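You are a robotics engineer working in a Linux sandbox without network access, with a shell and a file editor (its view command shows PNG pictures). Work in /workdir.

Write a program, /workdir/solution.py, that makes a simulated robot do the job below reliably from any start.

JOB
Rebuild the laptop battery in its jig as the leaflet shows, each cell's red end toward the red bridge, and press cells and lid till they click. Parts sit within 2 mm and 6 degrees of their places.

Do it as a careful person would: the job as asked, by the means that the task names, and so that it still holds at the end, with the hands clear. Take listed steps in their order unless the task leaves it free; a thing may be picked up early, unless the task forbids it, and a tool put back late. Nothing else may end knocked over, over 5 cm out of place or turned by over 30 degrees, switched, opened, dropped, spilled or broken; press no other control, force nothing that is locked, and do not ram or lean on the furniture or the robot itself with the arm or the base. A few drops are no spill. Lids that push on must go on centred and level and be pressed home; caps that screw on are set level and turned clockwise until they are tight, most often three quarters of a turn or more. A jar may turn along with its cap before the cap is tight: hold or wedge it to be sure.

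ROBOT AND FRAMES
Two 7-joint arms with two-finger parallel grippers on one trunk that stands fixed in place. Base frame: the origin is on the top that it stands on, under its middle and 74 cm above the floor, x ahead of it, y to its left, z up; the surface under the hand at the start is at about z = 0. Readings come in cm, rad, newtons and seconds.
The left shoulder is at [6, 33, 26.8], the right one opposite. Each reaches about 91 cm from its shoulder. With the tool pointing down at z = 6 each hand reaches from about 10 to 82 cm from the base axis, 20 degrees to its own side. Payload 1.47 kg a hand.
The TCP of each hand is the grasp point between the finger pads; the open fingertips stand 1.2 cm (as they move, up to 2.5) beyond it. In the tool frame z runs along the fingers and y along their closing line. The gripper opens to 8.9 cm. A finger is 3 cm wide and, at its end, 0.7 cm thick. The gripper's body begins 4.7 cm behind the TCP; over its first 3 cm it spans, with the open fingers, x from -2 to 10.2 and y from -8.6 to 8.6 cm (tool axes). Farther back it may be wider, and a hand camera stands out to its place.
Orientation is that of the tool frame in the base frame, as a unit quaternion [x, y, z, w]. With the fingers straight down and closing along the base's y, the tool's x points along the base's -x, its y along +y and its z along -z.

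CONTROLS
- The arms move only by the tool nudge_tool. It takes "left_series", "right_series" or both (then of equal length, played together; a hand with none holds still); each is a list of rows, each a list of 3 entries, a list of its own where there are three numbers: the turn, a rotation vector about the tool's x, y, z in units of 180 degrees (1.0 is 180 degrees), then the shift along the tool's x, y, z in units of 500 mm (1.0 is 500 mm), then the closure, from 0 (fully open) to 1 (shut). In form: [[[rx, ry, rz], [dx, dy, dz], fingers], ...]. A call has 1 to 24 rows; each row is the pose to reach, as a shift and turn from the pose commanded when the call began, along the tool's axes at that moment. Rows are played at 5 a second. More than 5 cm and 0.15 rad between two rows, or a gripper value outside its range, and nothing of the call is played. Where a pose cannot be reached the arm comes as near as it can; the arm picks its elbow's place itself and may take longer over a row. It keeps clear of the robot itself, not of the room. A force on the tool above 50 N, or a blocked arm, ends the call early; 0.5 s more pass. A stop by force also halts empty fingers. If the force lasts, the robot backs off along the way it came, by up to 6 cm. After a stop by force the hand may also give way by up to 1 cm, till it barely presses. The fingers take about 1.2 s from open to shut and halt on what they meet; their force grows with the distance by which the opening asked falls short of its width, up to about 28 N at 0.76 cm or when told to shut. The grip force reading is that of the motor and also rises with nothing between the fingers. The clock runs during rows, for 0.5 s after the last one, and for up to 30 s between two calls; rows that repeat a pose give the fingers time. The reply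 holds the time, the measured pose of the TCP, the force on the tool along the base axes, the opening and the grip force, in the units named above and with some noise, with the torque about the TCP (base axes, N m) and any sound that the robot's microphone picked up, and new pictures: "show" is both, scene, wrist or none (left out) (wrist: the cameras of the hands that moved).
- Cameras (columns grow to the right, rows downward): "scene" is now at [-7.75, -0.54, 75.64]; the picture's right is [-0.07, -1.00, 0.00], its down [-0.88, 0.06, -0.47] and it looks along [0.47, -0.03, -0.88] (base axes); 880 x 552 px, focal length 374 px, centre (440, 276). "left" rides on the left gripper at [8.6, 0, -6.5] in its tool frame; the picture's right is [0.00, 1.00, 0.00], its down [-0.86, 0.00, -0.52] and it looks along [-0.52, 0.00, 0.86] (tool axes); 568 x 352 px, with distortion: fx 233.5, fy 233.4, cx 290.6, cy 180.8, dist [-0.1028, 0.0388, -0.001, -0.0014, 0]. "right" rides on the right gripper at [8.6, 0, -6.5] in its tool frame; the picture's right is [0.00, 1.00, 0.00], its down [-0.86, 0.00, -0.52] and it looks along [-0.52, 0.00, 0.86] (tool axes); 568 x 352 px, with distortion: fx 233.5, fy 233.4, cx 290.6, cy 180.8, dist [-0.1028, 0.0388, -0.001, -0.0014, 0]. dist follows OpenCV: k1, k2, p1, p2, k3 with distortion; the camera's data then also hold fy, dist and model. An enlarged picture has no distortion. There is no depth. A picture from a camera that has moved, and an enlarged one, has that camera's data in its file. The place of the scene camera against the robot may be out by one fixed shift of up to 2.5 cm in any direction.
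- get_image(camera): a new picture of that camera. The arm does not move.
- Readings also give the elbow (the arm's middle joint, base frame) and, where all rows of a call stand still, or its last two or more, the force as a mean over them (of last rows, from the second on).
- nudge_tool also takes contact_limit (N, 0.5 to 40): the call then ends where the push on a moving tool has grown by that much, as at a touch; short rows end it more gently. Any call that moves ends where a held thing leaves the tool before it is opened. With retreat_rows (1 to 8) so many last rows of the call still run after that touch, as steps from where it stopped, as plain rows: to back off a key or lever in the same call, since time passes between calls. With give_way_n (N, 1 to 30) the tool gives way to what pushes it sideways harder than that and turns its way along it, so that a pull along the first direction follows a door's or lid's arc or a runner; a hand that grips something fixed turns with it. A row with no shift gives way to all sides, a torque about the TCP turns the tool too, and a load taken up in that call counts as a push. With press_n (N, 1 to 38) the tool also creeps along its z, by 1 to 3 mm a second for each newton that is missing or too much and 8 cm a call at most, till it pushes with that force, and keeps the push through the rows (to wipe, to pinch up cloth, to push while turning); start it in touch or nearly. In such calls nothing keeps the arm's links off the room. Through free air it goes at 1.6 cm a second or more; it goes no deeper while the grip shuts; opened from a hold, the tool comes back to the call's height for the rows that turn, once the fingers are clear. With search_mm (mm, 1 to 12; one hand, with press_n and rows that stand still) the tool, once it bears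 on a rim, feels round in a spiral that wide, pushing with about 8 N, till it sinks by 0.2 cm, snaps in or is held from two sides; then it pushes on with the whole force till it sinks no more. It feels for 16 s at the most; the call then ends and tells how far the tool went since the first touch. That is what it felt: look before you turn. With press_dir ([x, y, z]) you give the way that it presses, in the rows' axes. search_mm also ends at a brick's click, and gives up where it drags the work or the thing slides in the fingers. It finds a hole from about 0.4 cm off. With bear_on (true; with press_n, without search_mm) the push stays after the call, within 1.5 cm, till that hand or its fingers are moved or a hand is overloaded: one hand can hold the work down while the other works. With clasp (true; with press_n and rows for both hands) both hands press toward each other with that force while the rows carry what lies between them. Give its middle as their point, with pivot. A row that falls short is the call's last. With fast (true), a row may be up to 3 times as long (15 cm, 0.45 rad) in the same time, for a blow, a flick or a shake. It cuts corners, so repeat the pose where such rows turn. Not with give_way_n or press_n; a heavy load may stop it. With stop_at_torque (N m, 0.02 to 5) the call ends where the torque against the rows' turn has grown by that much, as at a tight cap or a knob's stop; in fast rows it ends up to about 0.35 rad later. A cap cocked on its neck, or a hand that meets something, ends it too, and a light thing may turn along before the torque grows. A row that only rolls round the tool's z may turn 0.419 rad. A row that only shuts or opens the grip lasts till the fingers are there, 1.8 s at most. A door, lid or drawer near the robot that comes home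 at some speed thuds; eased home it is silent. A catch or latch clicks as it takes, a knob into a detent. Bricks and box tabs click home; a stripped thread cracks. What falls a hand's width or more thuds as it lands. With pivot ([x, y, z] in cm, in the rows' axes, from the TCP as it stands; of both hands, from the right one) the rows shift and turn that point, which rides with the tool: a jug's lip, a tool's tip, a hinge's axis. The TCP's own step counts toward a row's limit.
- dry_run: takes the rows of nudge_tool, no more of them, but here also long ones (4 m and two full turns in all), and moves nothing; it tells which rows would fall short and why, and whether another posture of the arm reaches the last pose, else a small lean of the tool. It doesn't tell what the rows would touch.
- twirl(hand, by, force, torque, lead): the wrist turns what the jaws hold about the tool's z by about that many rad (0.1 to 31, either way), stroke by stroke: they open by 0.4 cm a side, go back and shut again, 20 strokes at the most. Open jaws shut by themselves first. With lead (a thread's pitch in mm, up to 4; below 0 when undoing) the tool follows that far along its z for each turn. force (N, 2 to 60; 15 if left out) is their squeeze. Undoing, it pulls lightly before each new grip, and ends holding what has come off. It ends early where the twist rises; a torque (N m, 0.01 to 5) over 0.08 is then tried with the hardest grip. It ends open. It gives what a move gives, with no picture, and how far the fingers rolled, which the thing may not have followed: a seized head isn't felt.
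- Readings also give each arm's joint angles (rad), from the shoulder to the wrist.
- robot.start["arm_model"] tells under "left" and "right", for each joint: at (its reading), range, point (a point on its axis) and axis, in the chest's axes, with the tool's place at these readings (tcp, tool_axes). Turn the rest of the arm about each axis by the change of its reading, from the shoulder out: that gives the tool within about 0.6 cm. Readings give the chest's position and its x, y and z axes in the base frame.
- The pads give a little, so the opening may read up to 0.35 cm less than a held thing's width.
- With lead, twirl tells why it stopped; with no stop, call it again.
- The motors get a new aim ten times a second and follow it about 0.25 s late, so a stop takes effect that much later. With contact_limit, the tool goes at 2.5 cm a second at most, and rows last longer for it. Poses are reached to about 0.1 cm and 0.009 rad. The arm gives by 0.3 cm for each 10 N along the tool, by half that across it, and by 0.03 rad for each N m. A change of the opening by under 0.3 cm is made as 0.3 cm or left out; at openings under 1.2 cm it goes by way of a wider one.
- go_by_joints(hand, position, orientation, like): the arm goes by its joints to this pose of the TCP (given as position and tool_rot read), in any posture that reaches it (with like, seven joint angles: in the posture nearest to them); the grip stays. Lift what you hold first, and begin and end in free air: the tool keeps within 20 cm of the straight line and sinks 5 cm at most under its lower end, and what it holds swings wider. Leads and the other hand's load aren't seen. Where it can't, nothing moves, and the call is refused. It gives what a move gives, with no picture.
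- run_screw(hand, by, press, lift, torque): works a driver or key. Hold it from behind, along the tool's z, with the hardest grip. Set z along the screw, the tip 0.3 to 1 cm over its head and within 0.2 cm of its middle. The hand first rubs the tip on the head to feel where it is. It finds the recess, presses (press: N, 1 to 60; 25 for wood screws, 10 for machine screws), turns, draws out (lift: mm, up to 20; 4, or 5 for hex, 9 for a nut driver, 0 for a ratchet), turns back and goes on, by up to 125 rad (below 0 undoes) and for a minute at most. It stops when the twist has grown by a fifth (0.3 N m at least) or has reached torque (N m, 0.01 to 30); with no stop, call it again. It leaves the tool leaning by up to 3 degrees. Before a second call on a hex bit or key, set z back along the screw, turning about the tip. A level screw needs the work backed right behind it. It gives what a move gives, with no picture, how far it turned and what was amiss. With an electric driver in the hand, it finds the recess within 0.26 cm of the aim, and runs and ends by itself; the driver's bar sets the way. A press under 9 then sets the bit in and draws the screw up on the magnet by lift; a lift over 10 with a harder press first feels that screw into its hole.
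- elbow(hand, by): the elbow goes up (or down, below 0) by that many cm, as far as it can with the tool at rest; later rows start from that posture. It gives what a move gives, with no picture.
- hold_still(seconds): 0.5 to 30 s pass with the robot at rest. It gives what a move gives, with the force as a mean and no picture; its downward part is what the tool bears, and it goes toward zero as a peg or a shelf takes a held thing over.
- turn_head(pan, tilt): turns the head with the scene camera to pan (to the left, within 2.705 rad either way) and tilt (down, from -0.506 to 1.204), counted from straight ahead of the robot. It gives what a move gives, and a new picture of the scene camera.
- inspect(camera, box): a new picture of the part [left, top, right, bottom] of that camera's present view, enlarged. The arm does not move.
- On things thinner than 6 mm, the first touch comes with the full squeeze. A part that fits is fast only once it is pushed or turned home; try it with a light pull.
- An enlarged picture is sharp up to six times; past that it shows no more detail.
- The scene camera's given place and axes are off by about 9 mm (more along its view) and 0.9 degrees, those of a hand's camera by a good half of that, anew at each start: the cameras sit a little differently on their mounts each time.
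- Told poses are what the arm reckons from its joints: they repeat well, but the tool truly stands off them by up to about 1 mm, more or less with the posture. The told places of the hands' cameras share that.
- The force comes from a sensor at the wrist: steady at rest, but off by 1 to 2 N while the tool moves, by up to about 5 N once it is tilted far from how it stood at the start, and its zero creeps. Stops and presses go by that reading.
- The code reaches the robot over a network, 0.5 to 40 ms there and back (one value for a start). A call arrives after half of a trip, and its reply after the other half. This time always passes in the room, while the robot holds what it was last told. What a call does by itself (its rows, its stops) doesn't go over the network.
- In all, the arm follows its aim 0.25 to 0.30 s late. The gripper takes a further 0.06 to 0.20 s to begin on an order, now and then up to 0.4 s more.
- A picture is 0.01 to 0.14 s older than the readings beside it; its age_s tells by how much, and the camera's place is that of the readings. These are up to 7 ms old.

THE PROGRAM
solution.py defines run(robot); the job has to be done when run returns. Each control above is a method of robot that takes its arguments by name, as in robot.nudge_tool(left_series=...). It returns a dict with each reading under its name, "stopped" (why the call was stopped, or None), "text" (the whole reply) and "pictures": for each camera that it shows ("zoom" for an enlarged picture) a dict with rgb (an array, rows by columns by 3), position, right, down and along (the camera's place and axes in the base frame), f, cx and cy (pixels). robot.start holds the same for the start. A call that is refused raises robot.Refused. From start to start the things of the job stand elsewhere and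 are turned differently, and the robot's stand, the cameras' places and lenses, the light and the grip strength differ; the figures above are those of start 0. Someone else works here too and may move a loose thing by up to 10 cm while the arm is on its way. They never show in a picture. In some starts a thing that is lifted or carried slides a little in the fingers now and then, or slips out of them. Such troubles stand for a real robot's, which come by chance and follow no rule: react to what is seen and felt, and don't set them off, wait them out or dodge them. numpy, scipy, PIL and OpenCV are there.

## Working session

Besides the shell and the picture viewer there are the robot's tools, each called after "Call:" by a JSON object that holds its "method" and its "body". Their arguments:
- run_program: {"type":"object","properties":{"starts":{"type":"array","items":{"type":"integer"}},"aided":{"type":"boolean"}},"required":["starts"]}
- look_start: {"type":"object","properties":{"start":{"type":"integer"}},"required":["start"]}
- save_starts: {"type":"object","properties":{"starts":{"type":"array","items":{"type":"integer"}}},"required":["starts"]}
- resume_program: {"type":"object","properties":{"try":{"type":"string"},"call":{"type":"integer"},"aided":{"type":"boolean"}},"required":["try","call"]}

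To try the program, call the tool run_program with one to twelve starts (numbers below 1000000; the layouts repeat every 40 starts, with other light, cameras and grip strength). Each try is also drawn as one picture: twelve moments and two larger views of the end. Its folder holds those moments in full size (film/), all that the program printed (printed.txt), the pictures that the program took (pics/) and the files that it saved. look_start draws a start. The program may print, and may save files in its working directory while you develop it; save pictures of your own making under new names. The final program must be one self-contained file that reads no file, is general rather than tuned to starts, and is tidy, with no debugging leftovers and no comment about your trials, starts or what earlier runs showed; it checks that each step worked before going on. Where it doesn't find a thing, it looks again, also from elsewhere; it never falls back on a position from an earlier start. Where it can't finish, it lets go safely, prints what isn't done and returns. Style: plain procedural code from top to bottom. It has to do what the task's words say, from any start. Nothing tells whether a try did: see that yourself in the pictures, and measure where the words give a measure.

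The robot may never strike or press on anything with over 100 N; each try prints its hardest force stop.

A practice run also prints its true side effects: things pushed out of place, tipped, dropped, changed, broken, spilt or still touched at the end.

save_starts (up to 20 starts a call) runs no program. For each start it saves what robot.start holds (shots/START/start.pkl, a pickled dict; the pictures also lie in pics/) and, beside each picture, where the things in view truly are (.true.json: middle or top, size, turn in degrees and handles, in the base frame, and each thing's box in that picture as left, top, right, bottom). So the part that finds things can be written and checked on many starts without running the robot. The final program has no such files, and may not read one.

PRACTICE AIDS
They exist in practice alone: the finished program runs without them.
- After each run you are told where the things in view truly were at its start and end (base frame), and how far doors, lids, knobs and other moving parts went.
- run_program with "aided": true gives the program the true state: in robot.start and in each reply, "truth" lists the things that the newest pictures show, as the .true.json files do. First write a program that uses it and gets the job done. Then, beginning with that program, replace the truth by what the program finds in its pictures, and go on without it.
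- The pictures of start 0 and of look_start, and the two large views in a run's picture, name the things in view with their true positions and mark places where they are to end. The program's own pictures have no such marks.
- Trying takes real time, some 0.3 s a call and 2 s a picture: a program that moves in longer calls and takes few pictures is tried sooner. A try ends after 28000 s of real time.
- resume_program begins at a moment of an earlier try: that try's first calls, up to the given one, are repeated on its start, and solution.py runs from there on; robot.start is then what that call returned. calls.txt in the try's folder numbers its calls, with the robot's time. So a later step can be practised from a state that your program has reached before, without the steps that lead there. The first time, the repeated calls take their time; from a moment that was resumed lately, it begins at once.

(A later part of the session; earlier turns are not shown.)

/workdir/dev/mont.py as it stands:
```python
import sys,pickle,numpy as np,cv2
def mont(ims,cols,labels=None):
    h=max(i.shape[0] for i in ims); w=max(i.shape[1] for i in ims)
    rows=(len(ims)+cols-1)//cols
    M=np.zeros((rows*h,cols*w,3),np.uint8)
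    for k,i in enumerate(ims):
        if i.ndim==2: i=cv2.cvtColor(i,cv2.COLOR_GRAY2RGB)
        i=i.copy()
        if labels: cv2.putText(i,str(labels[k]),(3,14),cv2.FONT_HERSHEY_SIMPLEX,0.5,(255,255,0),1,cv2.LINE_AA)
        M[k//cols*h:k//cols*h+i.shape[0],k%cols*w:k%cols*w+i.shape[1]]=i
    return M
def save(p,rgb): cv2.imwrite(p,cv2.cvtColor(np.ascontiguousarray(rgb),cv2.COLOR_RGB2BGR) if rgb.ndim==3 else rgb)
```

View /workdir/view/scenes0.png

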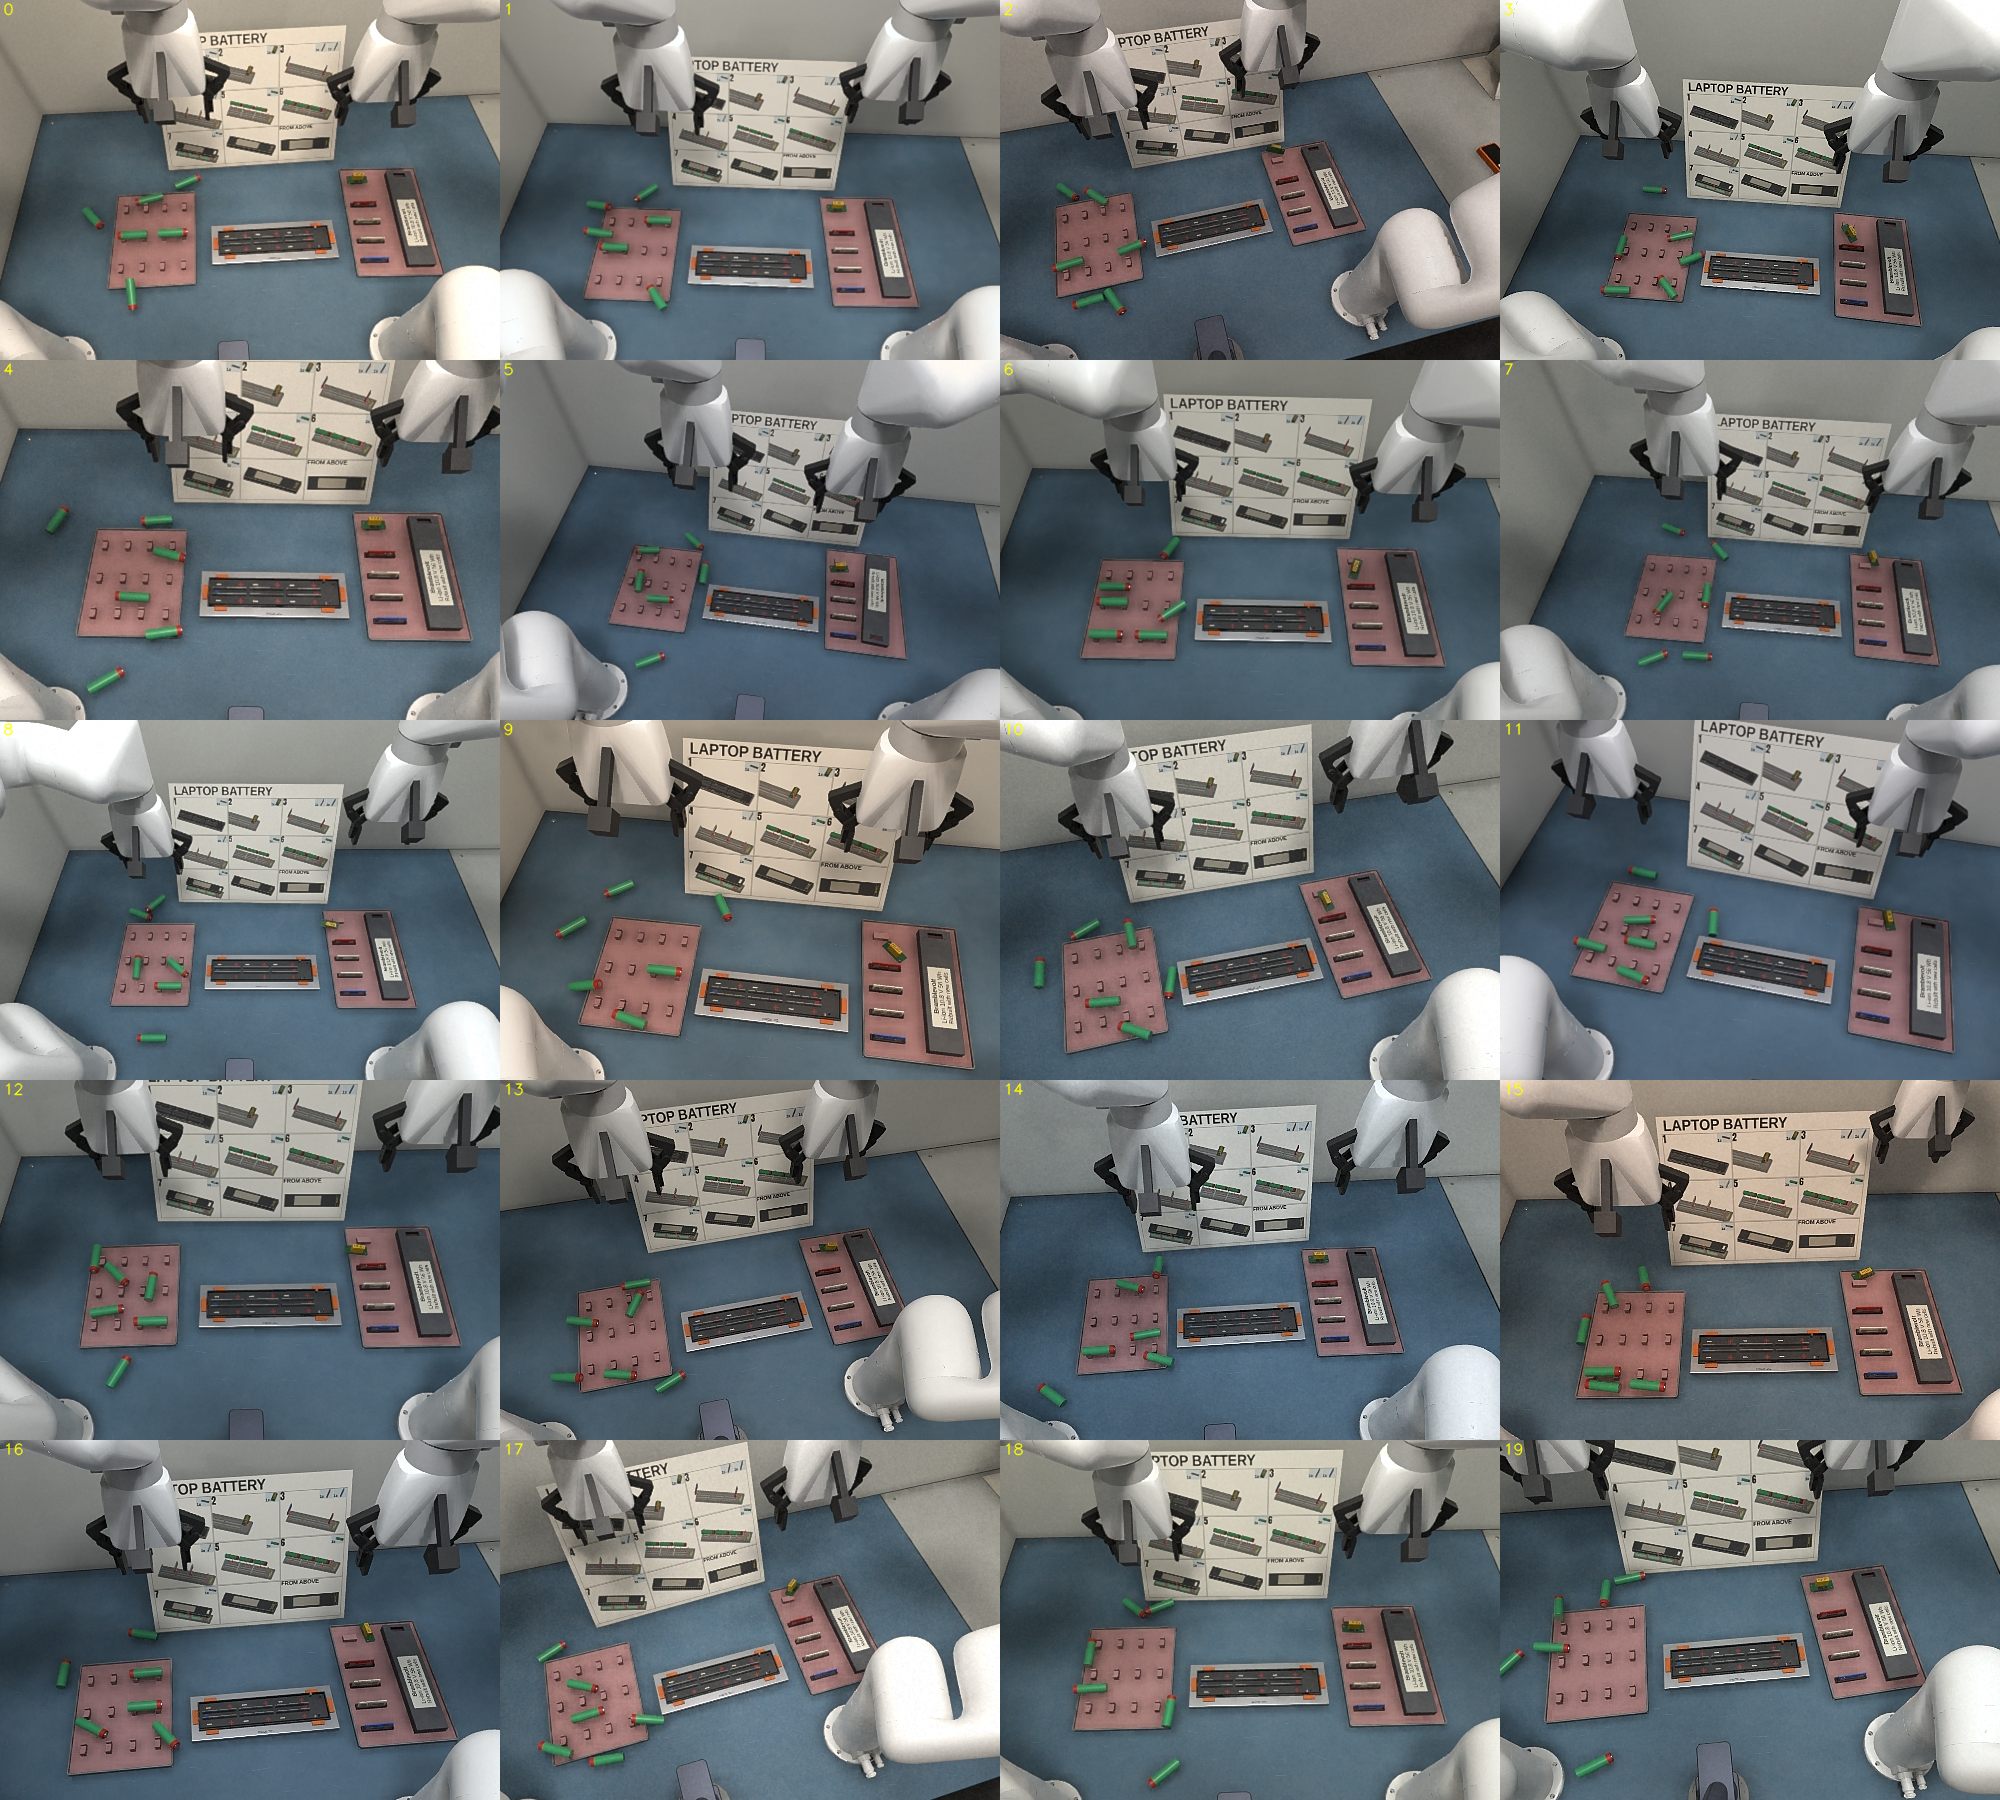

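View /workdir/view/scenes20.png

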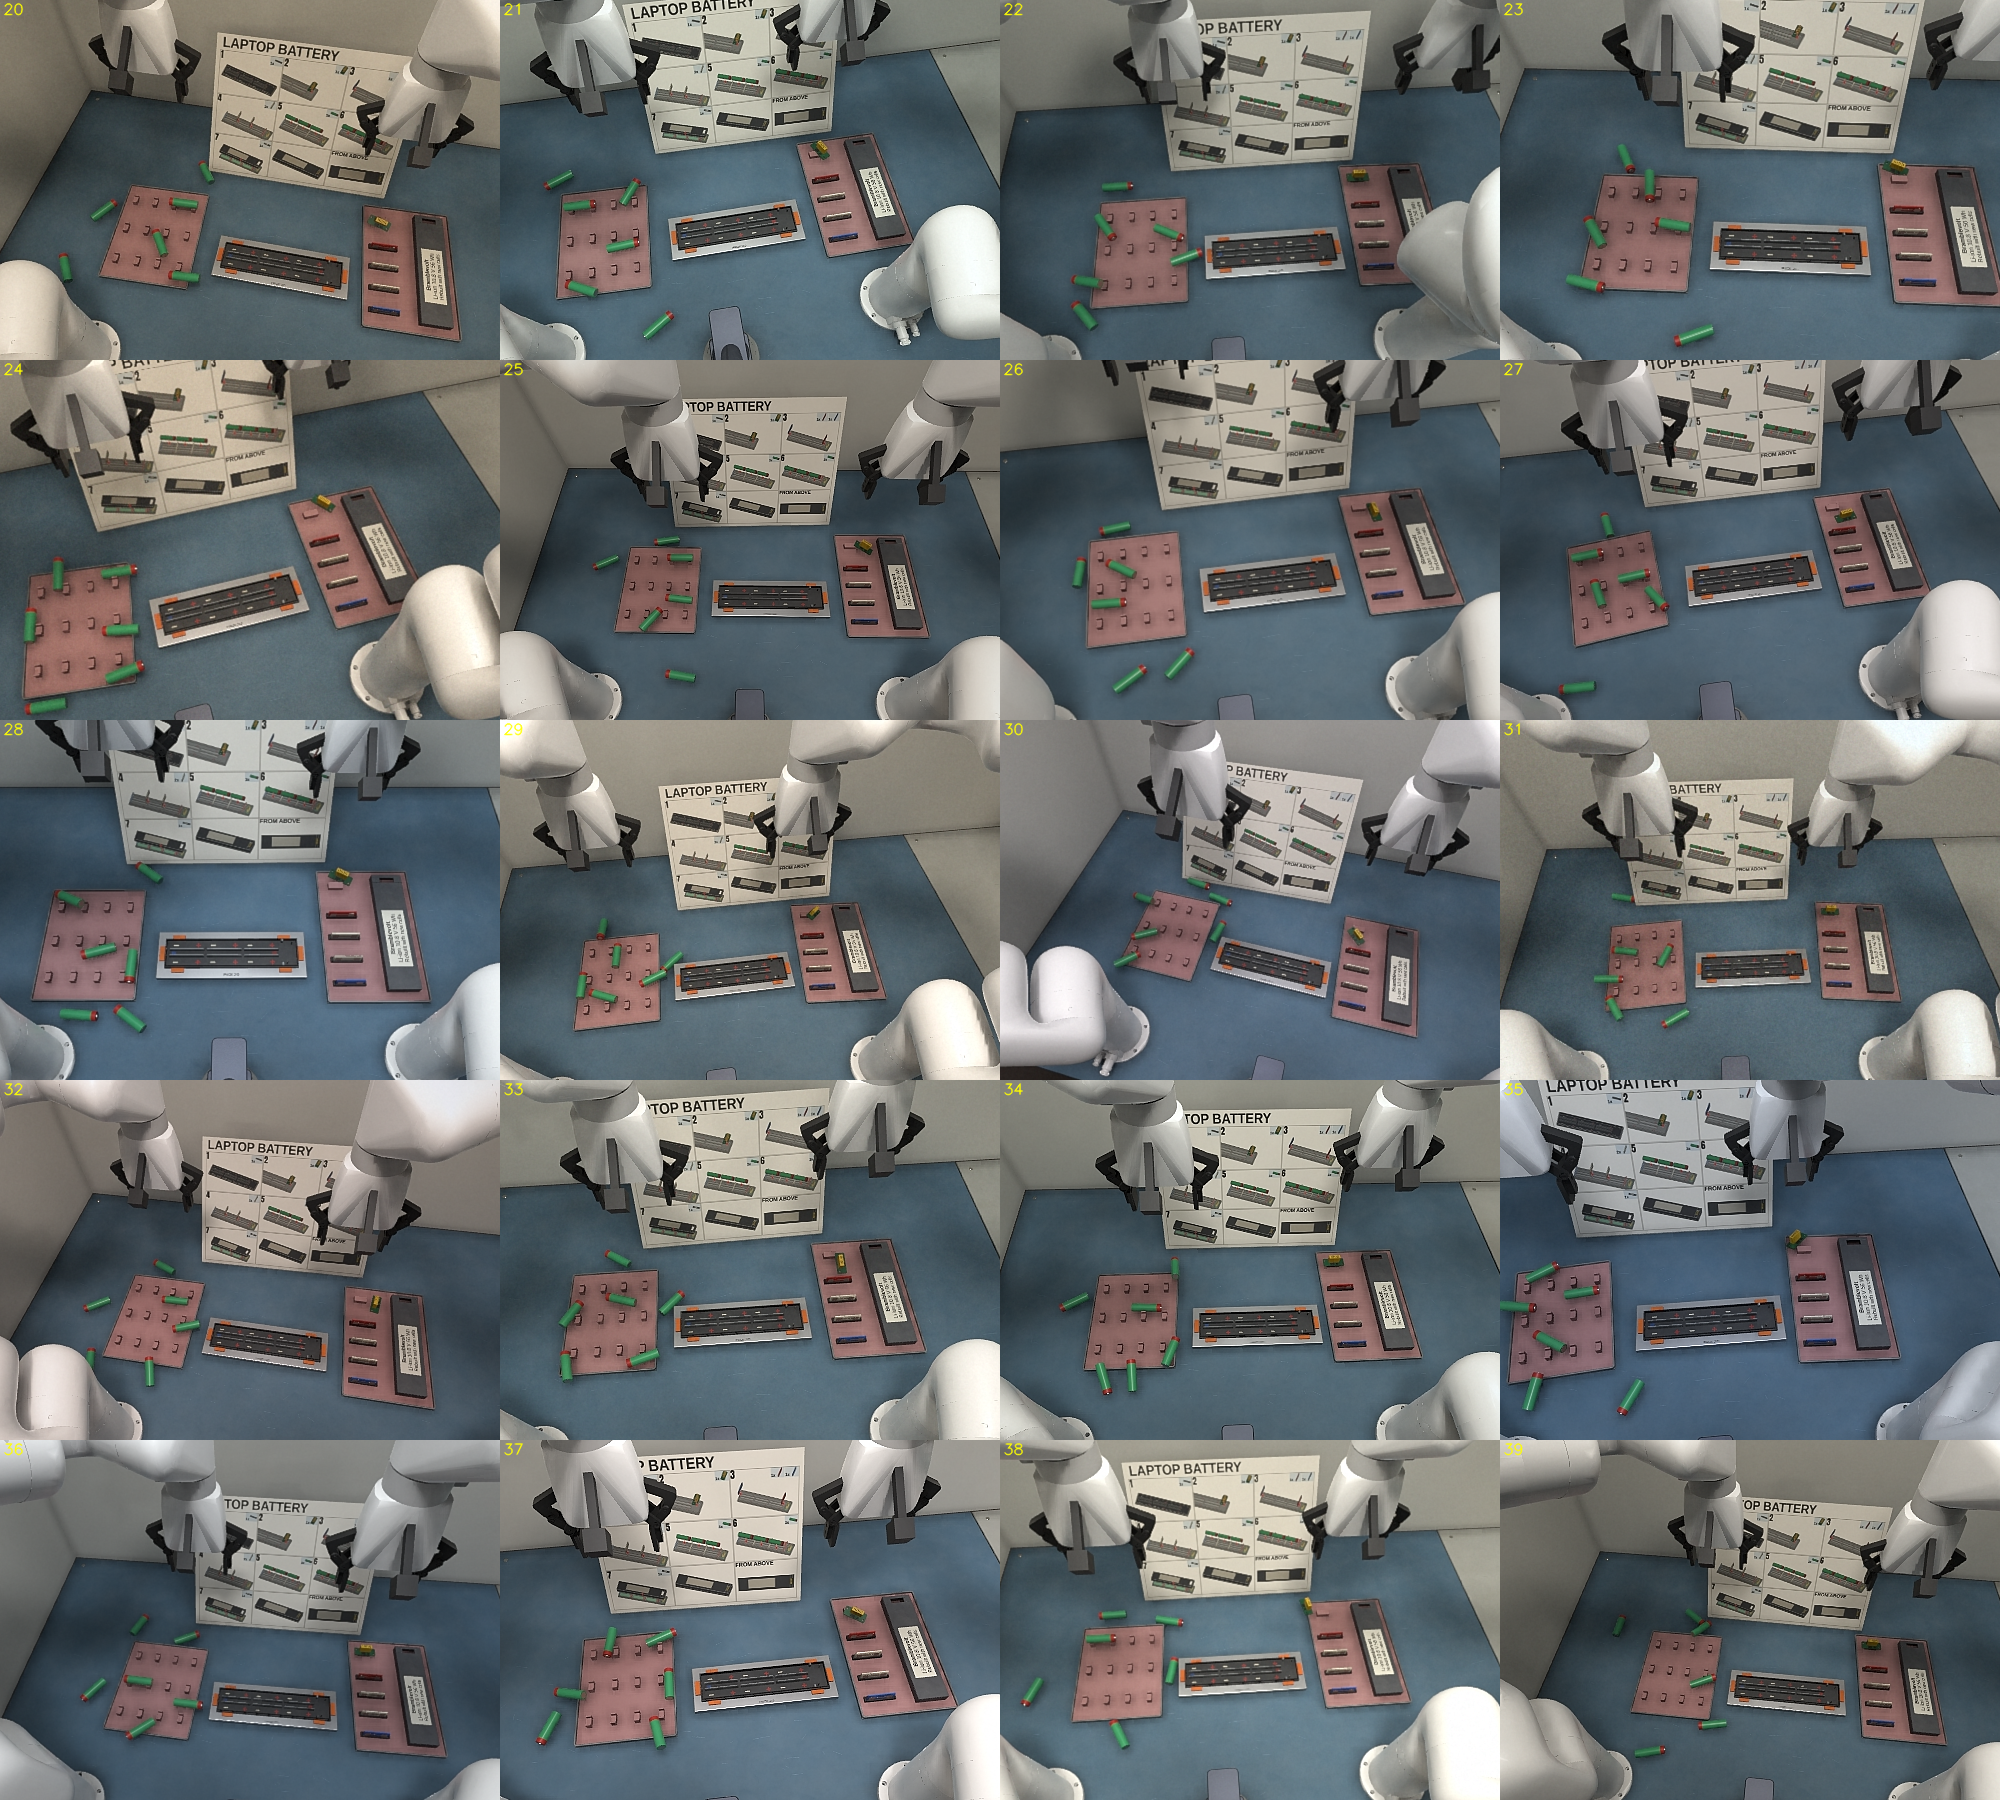

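```bash
cd /workdir; cat > solution.py <<'E'
import numpy as np
def run(robot):
    for box in ([385,60,555,225],[385,75,470,135],[440,75,525,135],[470,75,555,135],[385,115,470,175],[430,115,515,175],[470,115,555,175],[385,160,470,220],[430,160,515,220],[470,160,555,220]):
        r=robot.inspect(camera='scene',box=box)
        print(r['text'])
        print({k:(v.shape if k=='rgb' else v) for k,v in r['pictures']['zoom'].items()})
E
python3 - <<'E'
import pickle,sys
sys.path.insert(0,'/workdir/dev')
from mont import *
for s in (3,8,11):
    save(f'/workdir/view/s{s}.png',pickle.load(open(f'/workdir/shots/{s}/start.pkl','rb'))['pictures']['scene']['rgb'])
E
```

```text
(no output)
```

Call:
{"method": "look_start", "body": {"start": 3}}

```text
clock: 0.0
left_position: [39.84, 23.63, 31.0]
left_tool_rot: [0.0, 1.0, 0.0, 0.001]
left_contact_force: [-0.1, 0.0, 0.1]
left_moment: [0.0, -0.01, 0.0]
left_finger_gap: 8.88
left_grip_force: 0.1
left_joint angles: [0.632, -0.459, -0.29, 2.225, -0.129, 1.36, -2.744]
left_elbow: [0.0, 39.2, 55.32]
right_position: [35.6, -16.38, 34.18]
right_tool_rot: [-0.001, 1.0, -0.001, 0.002]
right_contact_force: [0.0, 0.0, 0.0]
right_moment: [0.0, 0.0, -0.01]
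right_finger_gap: 8.88
right_grip_force: 0.0
right_joint angles: [1.1, -0.534, -0.435, 2.157, -0.22, 1.478, -2.403]
right_elbow: [3.0, -43.7, 54.41]
chest position: [-0.02, -0.01, 26.8]
chest axes: [[1.0, 0.0, 0.0], [0.0, 1.0, 0.0], [0.0, 0.0, 1.0]]
head pan, tilt: [0.056, 1.018]
pictures: runs/003_start3/pics/000_scene.png, runs/003_start3/pics/000_right.png, runs/003_start3/pics/000_left.png
```

```bash
cd /workdir; cat > dev/base.py <<'E'
import numpy as np, cv2, pickle
from scipy.spatial.transform import Rotation as Rot

DOWN = np.array([[-1., 0, 0], [0, 1, 0], [0, 0, -1]])
S = {}

def note(r):
    S['r'] = r
    return r

def pose(hand):
    r = S['r']
    return np.array(r[hand + '_position'], float), Rot.from_quat(r[hand + '_tool_rot']).as_matrix()

def rz(deg):
    return Rot.from_euler('z', deg, degrees=True).as_matrix()

def init(robot):
    S['robot'] = robot
    note(robot.start)
    S['cmd'] = {h: pose(h) for h in ('left', 'right')}
    S['grip'] = {h: max(0., 1 - robot.start[h + '_finger_gap'] / 8.9) for h in ('left', 'right')}

def go(hand, p=None, R=None, grip=None, step=4.0, hold=0, **kw):
    p0, R0 = S['cmd'][hand]
    p = p0 if p is None else np.array(p, float)
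    R = R0 if R is None else R
    g = S['grip'][hand] if grip is None else grip
    rv = Rot.from_matrix(R0.T @ R).as_rotvec()
    n = int(max(1, np.ceil(np.linalg.norm(p - p0) / step), np.ceil(np.linalg.norm(rv) / 0.14)))
    path = [(p0 + (p - p0) * k / n, R0 @ Rot.from_rotvec(rv * k / n).as_matrix()) for k in range(1, n + 1)]
    path += [path[-1]] * hold
    while path:
        part, path = path[:24], path[24:]
        pc, Rc = S['cmd'][hand]
        rows = [[list(Rot.from_matrix(Rc.T @ Rk).as_rotvec() / np.pi), list(Rc.T @ (pk - pc) / 50), g] for pk, Rk in part]
        r = note(S['robot'].nudge_tool(**{hand + '_series': rows}, **kw))
        S['grip'][hand] = g
        if r['stopped']:
            S['cmd'][hand] = pose(hand)
            print('STOP', r['stopped'])
            return r
        S['cmd'][hand] = part[-1]
    return r
E
cat dev/base.py > solution.py; cat >> solution.py <<'E'
def run(robot):
    init(robot)
    print(go('left',[30,40,30])['text'])
    go('right',[30,-45,30])
    r=robot.get_image(camera='scene')
    for box in ([375,70,560,215],[380,85,470,140],[430,85,520,140],[470,85,560,140],[380,125,470,180],[430,125,520,180],[470,125,560,180],[380,160,470,215],[430,160,520,215],[470,160,560,215]):
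        r=robot.inspect(camera='scene',box=box)
        print(r['text'])
        print({k:(v.shape if k=='rgb' else v) for k,v in r['pictures']['zoom'].items()})
E
```

```text
(no output)
```

Call:
{"method": "run_program", "body": {"starts": [3]}}

```text
start 3: the program ran to its end; ended at 6 s after 13 calls; force stops 0; side effects: none; picture: runs/004_start3/film.png
truly, at the start (base frame, cm): protection board middle [43.3, -22.2, 2.1], turned -58.0 degrees; blue contact bridge middle [24.9, -21.8, 1.6], turned -2.0 degrees; white contact bridge middle [29.7, -22.0, 1.6], turned -2.0 degrees; white contact bridge middle [34.5, -22.2, 1.6], turned -2.0 degrees; red contact bridge middle [39.3, -22.4, 1.6], turned -2.0 degrees; round cell middle [23.1, 33.1, 1.7], turned 95.0 degrees; round cell middle [24.8, 21.3, 1.7], turned 44.0 degrees; round cell middle [34.4, 35.1, 1.5], turned 179.0 degrees; round cell middle [32.8, 16.8, 1.8], turned -53.0 degrees; round cell middle [53.9, 30.9, 0.9], turned -91.0 degrees; round cell middle [38.9, 20.8, 1.6], turned 108.0 degrees; battery lid middle [35.3, -32.0, 1.5], turned -2.0 degrees; cell tray middle [33.8, 26.8, 1.0], turned -90.0 degrees; pack parts tray middle [35.5, -27.5, 0.8], turned -92.0 degrees; battery shell middle [30.8, -0.2, 2.0], turned -90.0 degrees; pack jig middle [30.8, -0.2, 1.0], turned -90.0 degrees
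truly, at the end (base frame, cm): protection board middle [43.3, -22.2, 2.1], turned -58.0 degrees; blue contact bridge middle [24.9, -21.8, 1.6], turned -2.0 degrees; white contact bridge middle [29.7, -22.0, 1.6], turned -2.0 degrees; white contact bridge middle [34.5, -22.2, 1.6], turned -2.0 degrees; red contact bridge middle [39.3, -22.4, 1.6], turned -2.0 degrees; round cell middle [23.1, 33.1, 1.7], turned 95.0 degrees; round cell middle [24.8, 21.3, 1.7], turned 44.0 degrees; round cell middle [34.4, 35.1, 1.5], turned 179.0 degrees; round cell middle [32.8, 16.8, 1.8], turned -53.0 degrees; round cell middle [53.9, 30.9, 0.9], turned -91.0 degrees; round cell middle [38.9, 20.8, 1.6], turned 108.0 degrees; battery lid middle [35.3, -32.0, 1.5], turned -2.0 degrees; cell tray middle [33.8, 26.8, 1.0], turned -90.0 degrees; pack parts tray middle [35.5, -27.5, 0.8], turned -92.0 degrees
5, -0.8511]), 'f': 3397.1, 'cx': 586.7, 'cy': 1874.7, 'age_s': 0.022, 'rgb': (552, 880, 3)}
9.78 times; it has an f, cx and cy of its own
{'position': array([-7.17,  0.5 , 76.13]), 'right': array([ 0.0563, -0.9984,  0.    ]), 'down': array([-0.8497, -0.0479, -0.525 ]), 'along': array([ 0.5242,  0.0295, -0.8511]), 'f': 3397.1, 'cx': 97.8, 'cy': 1874.7, 'age_s': 0.028, 'rgb': (552, 880, 3)}
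9.78 times; it has an f, cx and cy of its own
{'position': array([-7.17,  0.5 , 76.13]), 'right': array([ 0.0563, -0.9984,  0.    ]), 'down': array([-0.8497, -0.0479, -0.525 ]), 'along': array([ 0.5242,  0.0295, -0.8511]), 'f': 3397.1, 'cx': -293.3, 'cy': 1874.7, 'age_s': 0.045, 'rgb': (552, 880, 3)}
9.78 times; it has an f, cx and cy of its own
{'position': array([-7.17,  0.5 , 76.13]), 'right': array([ 0.0563, -0.9984,  0.    ]), 'down': array([-0.8497, -0.0479, -0.525 ]), 'along': array([ 0.5242,  0.0295, -0.8511]), 'f': 3397.1, 'cx': 586.7, 'cy': 1483.6, 'age_s': 0.051, 'rgb': (552, 880, 3)}
9.78 times; it has an f, cx and cy of its own
{'position': array([-7.17,  0.5 , 76.13]), 'right': array([ 0.0563, -0.9984,  0.    ]), 'down': array([-0.8497, -0.0479, -0.525 ]), 'along': array([ 0.5242,  0.0295, -0.8511]), 'f': 3397.1, 'cx': 97.8, 'cy': 1483.6, 'age_s': 0.045, 'rgb': (552, 880, 3)}
9.78 times; it has an f, cx and cy of its own
{'position': array([-7.17,  0.5 , 76.13]), 'right': array([ 0.0563, -0.9984,  0.    ]), 'down': array([-0.8497, -0.0479, -0.525 ]), 'along': array([ 0.5242,  0.0295, -0.8511]), 'f': 3397.1, 'cx': -293.3, 'cy': 1483.6, 'age_s': 0.051, 'rgb': (552, 880, 3)}
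9.78 times; it has an f, cx and cy of its own
{'position': array([-7.17,  0.5 , 76.13]), 'right': array([ 0.0563, -0.9984,  0.    ]), 'down': array([-0.8497, -0.0479, -0.525 ]), 'along': array([ 0.5242,  0.0295, -0.8511]), 'f': 3397.1, 'cx': 586.7, 'cy': 1141.3, 'age_s': 0.044, 'rgb': (552, 880, 3)}
9.78 times; it has an f, cx and cy of its own
{'position': array([-7.17,  0.5 , 76.13]), 'right': array([ 0.0563, -0.9984,  0.    ]), 'down': array([-0.8497, -0.0479, -0.525 ]), 'along': array([ 0.5242,  0.0295, -0.8511]), 'f': 3397.1, 'cx': 97.8, 'cy': 1141.3, 'age_s': 0.028, 'rgb': (552, 880, 3)}
9.78 times; it has an f, cx and cy of its own
{'position': array([-7.17,  0.5 , 76.13]), 'right': array([ 0.0563, -0.9984,  0.    ]), 'down': array([-0.8497, -0.0479, -0.525 ]), 'along': array([ 0.5242,  0.0295, -0.8511]), 'f': 3397.1, 'cx': -293.3, 'cy': 1141.3, 'age_s': 0.044, 'rgb': (552, 880, 3)}
```

```bash
cd /workdir; ls -R runs/004_start3; cat runs/004_start3/calls.txt; head -30 runs/004_start3/printed.txt; python3 - <<'E'
import sys,glob
sys.path.insert(0,'/workdir/dev')
from mont import *
fs=sorted(glob.glob('/workdir/runs/004_start3/pics/*zoom*.png'))
print(fs)
ims=[cv2.imread(f)[...,::-1] for f in fs]
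save('/workdir/view/leaf.png',mont([cv2.resize(i,(660,414),interpolation=cv2.INTER_AREA) for i in ims[1:]],3))
E
```

```text
runs/004_start3:
calls.txt
film
film.png
pics
printed.txt
solution.py

runs/004_start3/film:
00_0s.png
01_0s.png
02_6s.png
03_6s.png
04_6s.png
05_6s.png
06_6s.png
07_6s.png
08_6s.png
09_6s.png
10_6s.png
11_6s.png

runs/004_start3/pics:
000_left.json
000_left.png
000_right.json
000_right.png
000_scene.json
000_scene.png
004_scene.json
004_scene.png
005_zoom.json
005_zoom.png
006_zoom.json
006_zoom.png
007_zoom.json
007_zoom.png
008_zoom.json
008_zoom.png
009_zoom.json
009_zoom.png
010_zoom.json
010_zoom.png
011_zoom.json
011_zoom.png
012_zoom.json
012_zoom.png
013_zoom.json
013_zoom.png
014_zoom.json
014_zoom.png
1 2.9 s nudge_tool
2 5.9 s nudge_tool
3 5.9 s get_image
4 5.9 s inspect
5 6.0 s inspect
6 6.0 s inspect
7 6.1 s inspect
8 6.1 s inspect
9 6.2 s inspect
10 6.2 s inspect
11 6.3 s inspect
12 6.3 s inspect
13 6.4 s inspect
STOP stopped in row 5 (left hand): the arm was blocked (forearm on something outside); the commanded pose is now the measured one
clock: 2.9
left_position: [30.29, 38.94, 29.69]
left_tool_rot: [0.001, 1.0, 0.003, -0.001]
left_contact_force: [0.1, -0.3, 0.3]
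left_moment: [0.03, 0.01, 0.01]
left_finger_gap: 8.88
left_grip_force: 0.2
left_joint angles: [0.555, -0.965, -0.497, 2.475, -0.408, 1.574, -2.889]
left_elbow: [-10.91, 46.5, 47.29]
right_position: [35.6, -16.34, 34.15]
right_tool_rot: [-0.001, 1.0, -0.001, 0.002]
right_contact_force: [-0.3, -0.5, 0.1]
right_moment: [0.07, -0.04, 0.0]
right_finger_gap: 8.88
right_grip_force: 0.1
right_joint angles: [1.1, -0.534, -0.435, 2.157, -0.22, 1.477, -2.403]
right_elbow: [3.09, -43.6, 54.5]
left joints allow a turn about the tool's z of: [1.396, -6.283]
the left forearm leant on something, up to 96 N
chest position: [-0.02, -0.01, 26.8]
chest axes: [[1.0, 0.0, 0.0], [0.0, 1.0, 0.0], [0.0, 0.0, 1.0]]
head pan, tilt: [0.056, 1.018]
hardest press of base, trunk or arm so far: 92 N
stops so far: 1
stopped in row 5 (left hand): the arm was blocked (forearm on something outside); the commanded pose is now the measured one
3.81 times; it has an f, cx and cy of its own
{'position': array([-7.17,  0.5 , 76.13]), 'right': array([ 0.0563, -0.9984,  0.    ]), 'down': array([-0.8497, -0.0479, -0.525 ]), 'along': array([ 0.5242,  0.0295, -0.8511]), 'f': 1322.6, 'cx': 335.3, 'cy': 784.2, 'age_s': 0.038, 'rgb': (552, 880, 3)}
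9.78 times; it has an f, cx and cy of its own
{'position': array([-7.17,  0.5 , 76.13]), 'right': array([ 0.0563, -0.9984,  0.    ]), 'down': array([-0.8497, -0.0479, -0.525 ]), 'along': array([ 0.5242,  0.0295, -0.8511]), 'f': 3397.1, 'cx': 586.7, 'cy': 1874.7, 'age_s': 0.022, 'rgb': (552, 880, 3)}
['/workdir/runs/004_start3/pics/005_zoom.png', '/workdir/runs/004_start3/pics/006_zoom.png', '/workdir/runs/004_start3/pics/007_zoom.png', '/workdir/runs/004_start3/pics/008_zoom.png', '/workdir/runs/004_start3/pics/009_zoom.png', '/workdir/runs/004_start3/pics/010_zoom.png', '/workdir/runs/004_start3/pics/011_zoom.png', '/workdir/runs/004_start3/pics/012_zoom.png', '/workdir/runs/004_start3/pics/013_zoom.png', '/workdir/runs/004_start3/pics/014_zoom.png']
```

View /workdir/view/leaf.png

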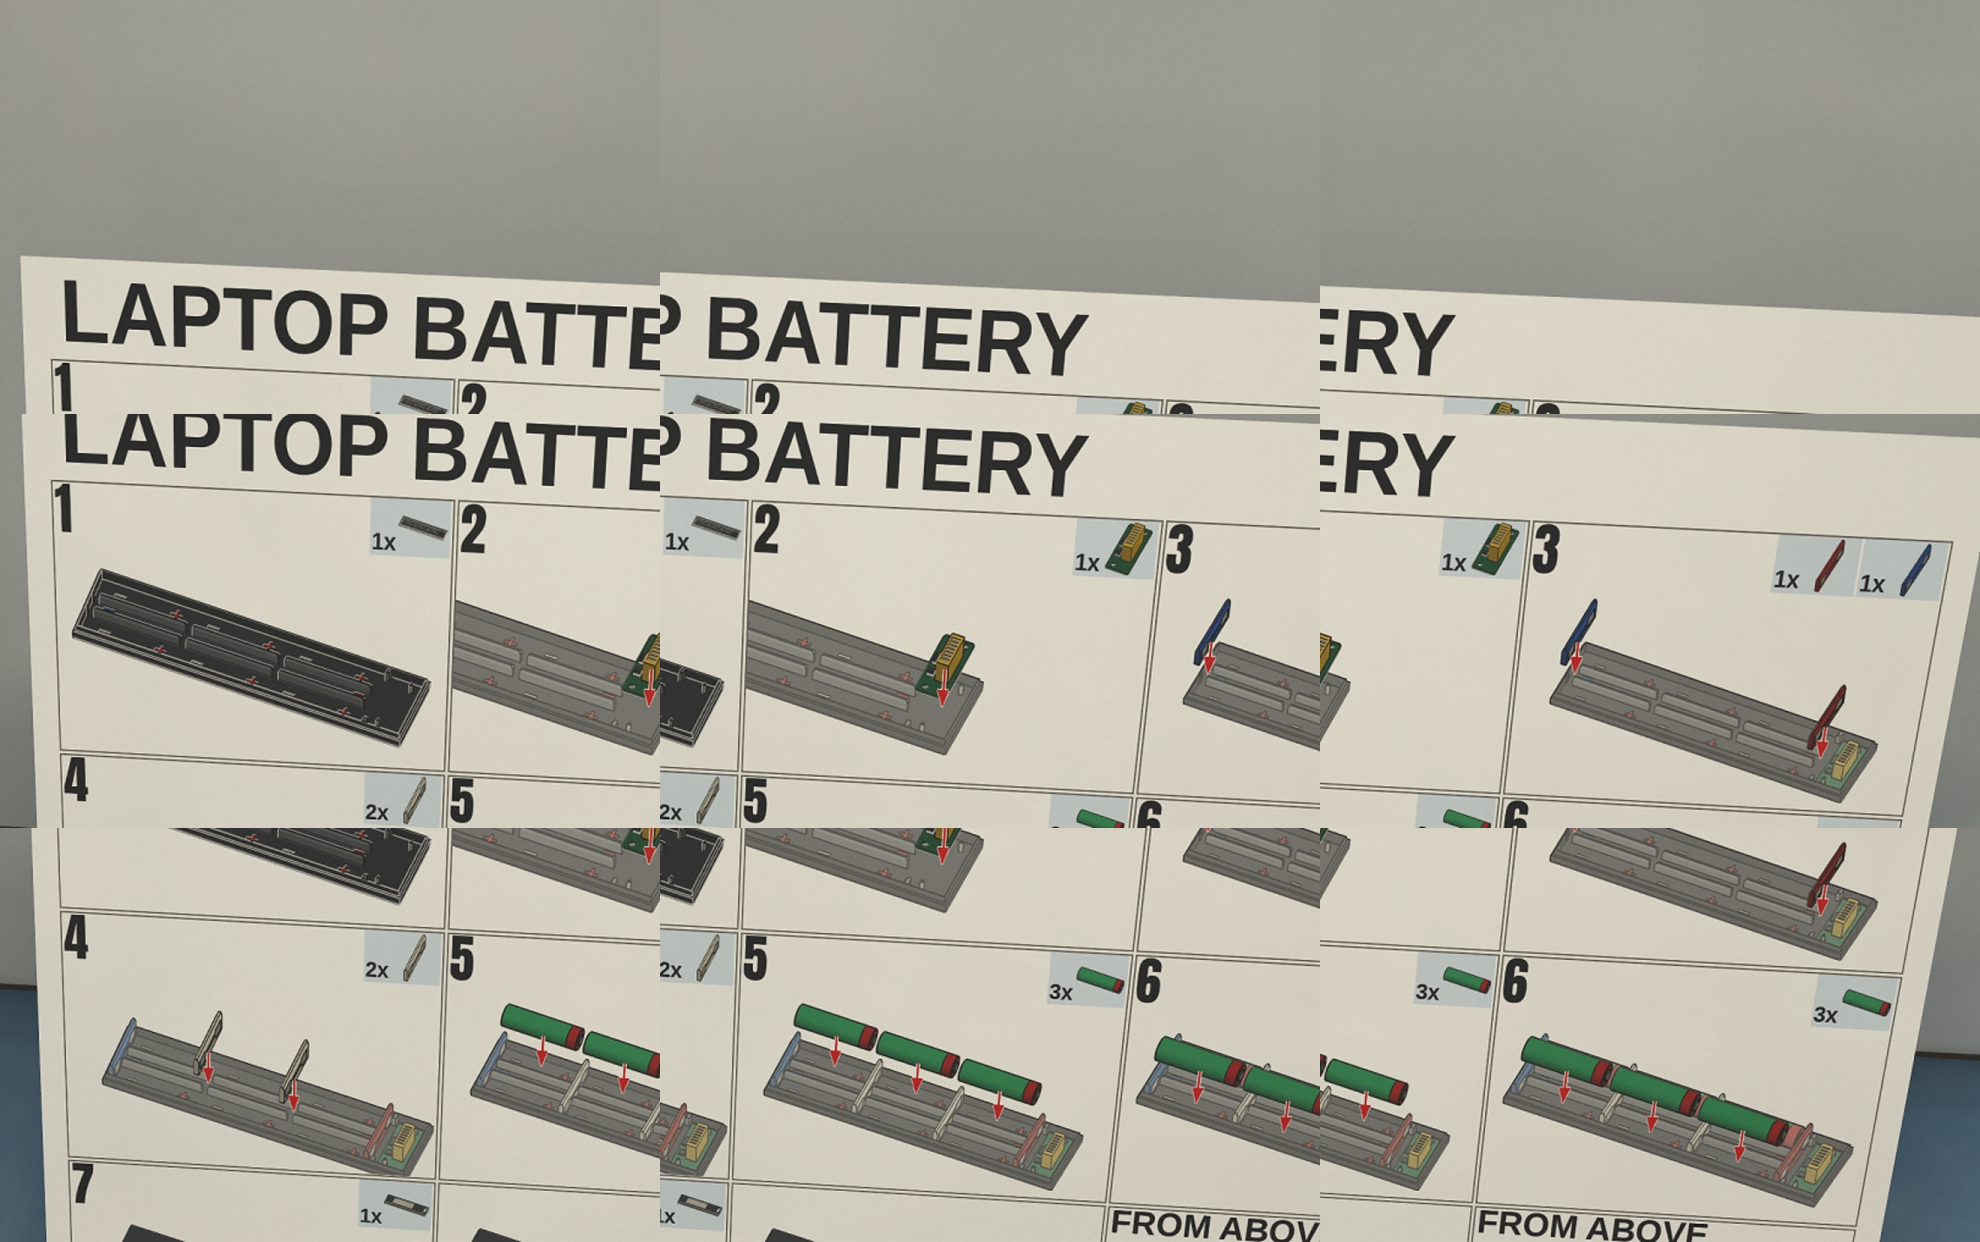

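View /workdir/runs/004_start3/film.png

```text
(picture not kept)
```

View /workdir/runs/004_start3/pics/004_scene.png

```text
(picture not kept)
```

```bash
cd /workdir; cat >> dev/base.py <<'E'

CAMP = np.array([8.6, 0, -6.5])
def ry(deg):
    return Rot.from_euler('y', deg, degrees=True).as_matrix()

def look_pose(target, dist, yaw=0, tilt=0):
    """camera looks at target; tilt = tool pitch from straight down (31 -> camera straight down)"""
    R = rz(yaw) @ ry(tilt) @ DOWN
    along = R @ np.array([-0.517, 0, 0.856])
    return np.array(target, float) - along * dist - R @ CAMP, R

def project(pic, P):
    P = np.atleast_2d(P) - pic['position']
    x = P @ pic['right'] / (P @ pic['along']); y = P @ pic['down'] / (P @ pic['along'])
    if pic.get('dist') is not None:
        k1, k2, p1, p2, k3 = pic['dist']
        r2 = x * x + y * y
        g = 1 + k1 * r2 + k2 * r2 ** 2 + k3 * r2 ** 3
        x, y = x * g + 2 * p1 * x * y + p2 * (r2 + 2 * x * x), y * g + p1 * (r2 + 2 * y * y) + 2 * p2 * x * y
    return np.stack([pic['cx'] + pic['f'] * x, pic['cy'] + pic.get('fy', pic['f']) * y], -1)

def zoom(cam, c=(290, 180), z=3):
    w, h = 568 / z / 2, 352 / z / 2
    return S['robot'].inspect(camera=cam, box=[int(c[0] - w), int(c[1] - h), int(c[0] + w), int(c[1] + h)])['pictures']['zoom']
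E
cat dev/base.py > solution.py; cat >> solution.py <<'E'
def run(robot):
    init(robot)
    for tgt,d,yaw,tilt,z in [([30.8,-0.2,2],24,0,31,2),([30.8,-9.2,2],20,0,31,4),([30.8,-3.2,2],20,0,31,4),([30.8,3.2,2],20,0,31,4),([30.8,9.2,2],20,0,31,4),
        ([30.8,9.2,2],20,0,-10,4),([30.8,3.2,2],20,0,-10,4),([30.8,-3.2,2],20,0,-10,4),([30.8,-9.2,2],20,0,-10,4),
        ([30.8,-9.2,2],20,90,-10,4),([30.8,-3.2,2],20,90,-10,4),([30.8,9.2,2],20,90,-10,4),
        ([43.3,-22.2,2.1],20,90,-10,5),([43.3,-22.2,2.1],20,0,31,5),([43.3,-22.2,2.1],20,0,-10,5),([43.3,-22.2,2.1],20,-60,-10,5),
        ([39.3,-22.4,1.6],20,0,-10,5),([34.5,-22.2,1.6],20,0,-10,5),([24.9,-21.8,1.6],20,0,-10,5),([34.5,-22.2,1.6],20,0,31,5),([34.5,-22.2,1.6],20,90,-10,5),
        ([44,-32,2],20,0,31,4),([26,-32,2],20,0,31,4),([44,-32,2],20,90,-10,4),([35,-32,2],24,90,31,2)]:
        p,R=look_pose(tgt,d,yaw,tilt)
        print(p)
        r=go('right',p,R,hold=1)
        print(r['right_position'],r['right_joint angles'],r['right_elbow'])
        pic=zoom('right',z=z)
    print(r['text'])
E
```

```text
(no output)
```

Call:
{"method": "run_program", "body": {"starts": [3]}}

```text
start 3: the program ran to its end; ended at 49 s after 50 calls; force stops 0; side effects: none; picture: runs/005_start3/film.png
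truly, at the start (base frame, cm): protection board middle [43.3, -22.2, 2.1], turned -58.0 degrees; blue contact bridge middle [24.9, -21.8, 1.6], turned -2.0 degrees; white contact bridge middle [29.7, -22.0, 1.6], turned -2.0 degrees; white contact bridge middle [34.5, -22.2, 1.6], turned -2.0 degrees; red contact bridge middle [39.3, -22.4, 1.6], turned -2.0 degrees; round cell middle [23.1, 33.1, 1.7], turned 95.0 degrees; round cell middle [24.8, 21.3, 1.7], turned 44.0 degrees; round cell middle [34.4, 35.1, 1.5], turned 179.0 degrees; round cell middle [32.8, 16.8, 1.8], turned -53.0 degrees; round cell middle [53.9, 30.9, 0.9], turned -91.0 degrees; round cell middle [38.9, 20.8, 1.6], turned 108.0 degrees; battery lid middle [35.3, -32.0, 1.5], turned -2.0 degrees; cell tray middle [33.8, 26.8, 1.0], turned -90.0 degrees; pack parts tray middle [35.5, -27.5, 0.8], turned -92.0 degrees; battery shell middle [30.8, -0.2, 2.0], turned -90.0 degrees; pack jig middle [30.8, -0.2, 1.0], turned -90.0 degrees
truly, at the end (base frame, cm): protection board middle [43.3, -22.2, 2.1], turned -58.0 degrees; blue contact bridge middle [24.9, -21.8, 1.6], turned -2.0 degrees; white contact bridge middle [29.7, -22.0, 1.6], turned -2.0 degrees; white contact bridge middle [34.5, -22.2, 1.6], turned -2.0 degrees; red contact bridge middle [39.3, -22.4, 1.6], turned -2.0 degrees; round cell middle [23.1, 33.1, 1.7], turned 95.0 degrees; round cell middle [24.8, 21.3, 1.7], turned 44.0 degrees; round cell middle [34.4, 35.1, 1.5], turned 179.0 degrees; round cell middle [32.8, 16.8, 1.8], turned -53.0 degrees; round cell middle [53.9, 30.9, 0.9], turned -91.0 degrees; round cell middle [38.9, 20.8, 1.6], turned 108.0 degrees; battery lid middle [35.3, -32.0, 1.5], turned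 -2.0 degrees; battery shell middle [30.8, -0.2, 2.0], turned -90.0 degrees; pack jig middle [30.8, -0.2, 1.0], turned -90.0 degrees; pack parts tray middle [35.5, -27.5, 0.8], turned -92.0 degrees; cell tray middle [33.8, 26.8, 1.0], turned -90.0 degrees
004, -3.063] [29.91, -46.98, 16.02]
[ 47.27823325 -22.2         12.09928298]
[39.72, -3.18, 12.17] [2.69, -1.564, -1.401, 1.737, -0.988, 1.85, -1.703] [34.6, -41.11, 27.92]
[ 39.74229086 -22.2         12.25651051]
[32.16, -3.04, 12.33] [2.536, -1.386, -1.304, 2.428, -1.414, 1.655, -1.271] [32.31, -45.09, 33.6]
[ 41.52114543 -19.11893351  12.25651051]
[34.05, 0.07, 12.25] [2.756, -1.239, -1.421, 2.145, -1.258, 1.684, -0.297] [33.39, -38.5, 37.1]
[ 35.74229086 -22.4         11.75651051]
[28.16, -3.13, 11.87] [2.562, -1.384, -1.288, 2.506, -1.393, 1.658, -1.168] [32.59, -44.41, 33.7]
[ 30.94229086 -22.2         11.75651051]
[23.37, -2.78, 11.82] [2.627, -1.367, -1.26, 2.567, -1.353, 1.658, -1.037] [33.21, -42.59, 34.3]
[ 21.34229086 -21.8         11.75651051]
[13.76, -2.08, 11.79] [2.836, -1.299, -1.227, 2.627, -1.26, 1.627, -0.761] [33.99, -36.58, 36.41]
[ 38.47823325 -22.2         11.59928298]
[30.89, -3.0, 11.64] [2.594, -1.628, -1.393, 2.051, -0.988, 1.754, -1.51] [33.72, -43.91, 25.99]
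[ 34.5        -25.75770914  11.75651051]
[26.82, -6.42, 11.85] [2.302, -1.695, -1.264, 2.653, -1.403, 1.662, -2.875] [29.31, -51.51, 24.72]
[ 47.97823325 -32.          11.99928298]
[40.14, -13.07, 12.09] [2.388, -1.461, -1.45, 1.92, -0.906, 1.826, -1.847] [30.7, -49.11, 30.7]
[ 29.97823325 -32.          11.99928298]
[22.13, -12.57, 12.07] [2.168, -1.534, -1.377, 2.515, -0.852, 1.642, -1.517] [26.7, -54.28, 28.9]
[ 44.         -35.55770914  12.15651051]
[34.9, -16.04, 12.39] [2.129, -2.019, -1.148, 2.562, -1.45, 2.051, -3.065] [24.5, -53.7, 16.02]
[ 35.         -28.03089836  15.99932256]
[27.26, -7.0, 16.16] [2.93, -1.346, -1.351, 2.004, -0.955, 2.194, -2.625] [34.8, -33.89, 34.52]
clock: 49.4
left_position: [39.83, 23.66, 30.99]
left_tool_rot: [-0.001, 1.0, 0.0, 0.001]
left_contact_force: [0.0, -0.5, 0.4]
left_moment: [0.07, 0.0, 0.0]
left_finger_gap: 8.88
left_grip_force: 0.0
left_joint angles: [0.63, -0.461, -0.29, 2.225, -0.131, 1.36, -2.744]
left_elbow: [0.0, 39.2, 55.32]
right_position: [27.26, -7.0, 16.16]
right_tool_rot: [-0.628, 0.72, -0.178, -0.236]
right_contact_force: [0.6, -0.2, 0.2]
right_moment: [0.03, 0.05, -0.04]
right_finger_gap: 8.88
right_grip_force: 0.1
right_joint angles: [2.93, -1.346, -1.351, 2.004, -0.955, 2.194, -2.625]
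right_elbow: [34.8, -33.89, 34.52]
right joints allow a turn about the tool's z of: [6.283, -0.524]
chest position: [-0.02, -0.01, 26.8]
chest axes: [[1.0, 0.0, 0.0], [0.0, 1.0, 0.0], [0.0, 0.0, 1.0]]
head pan, tilt: [0.056, 1.018]
```

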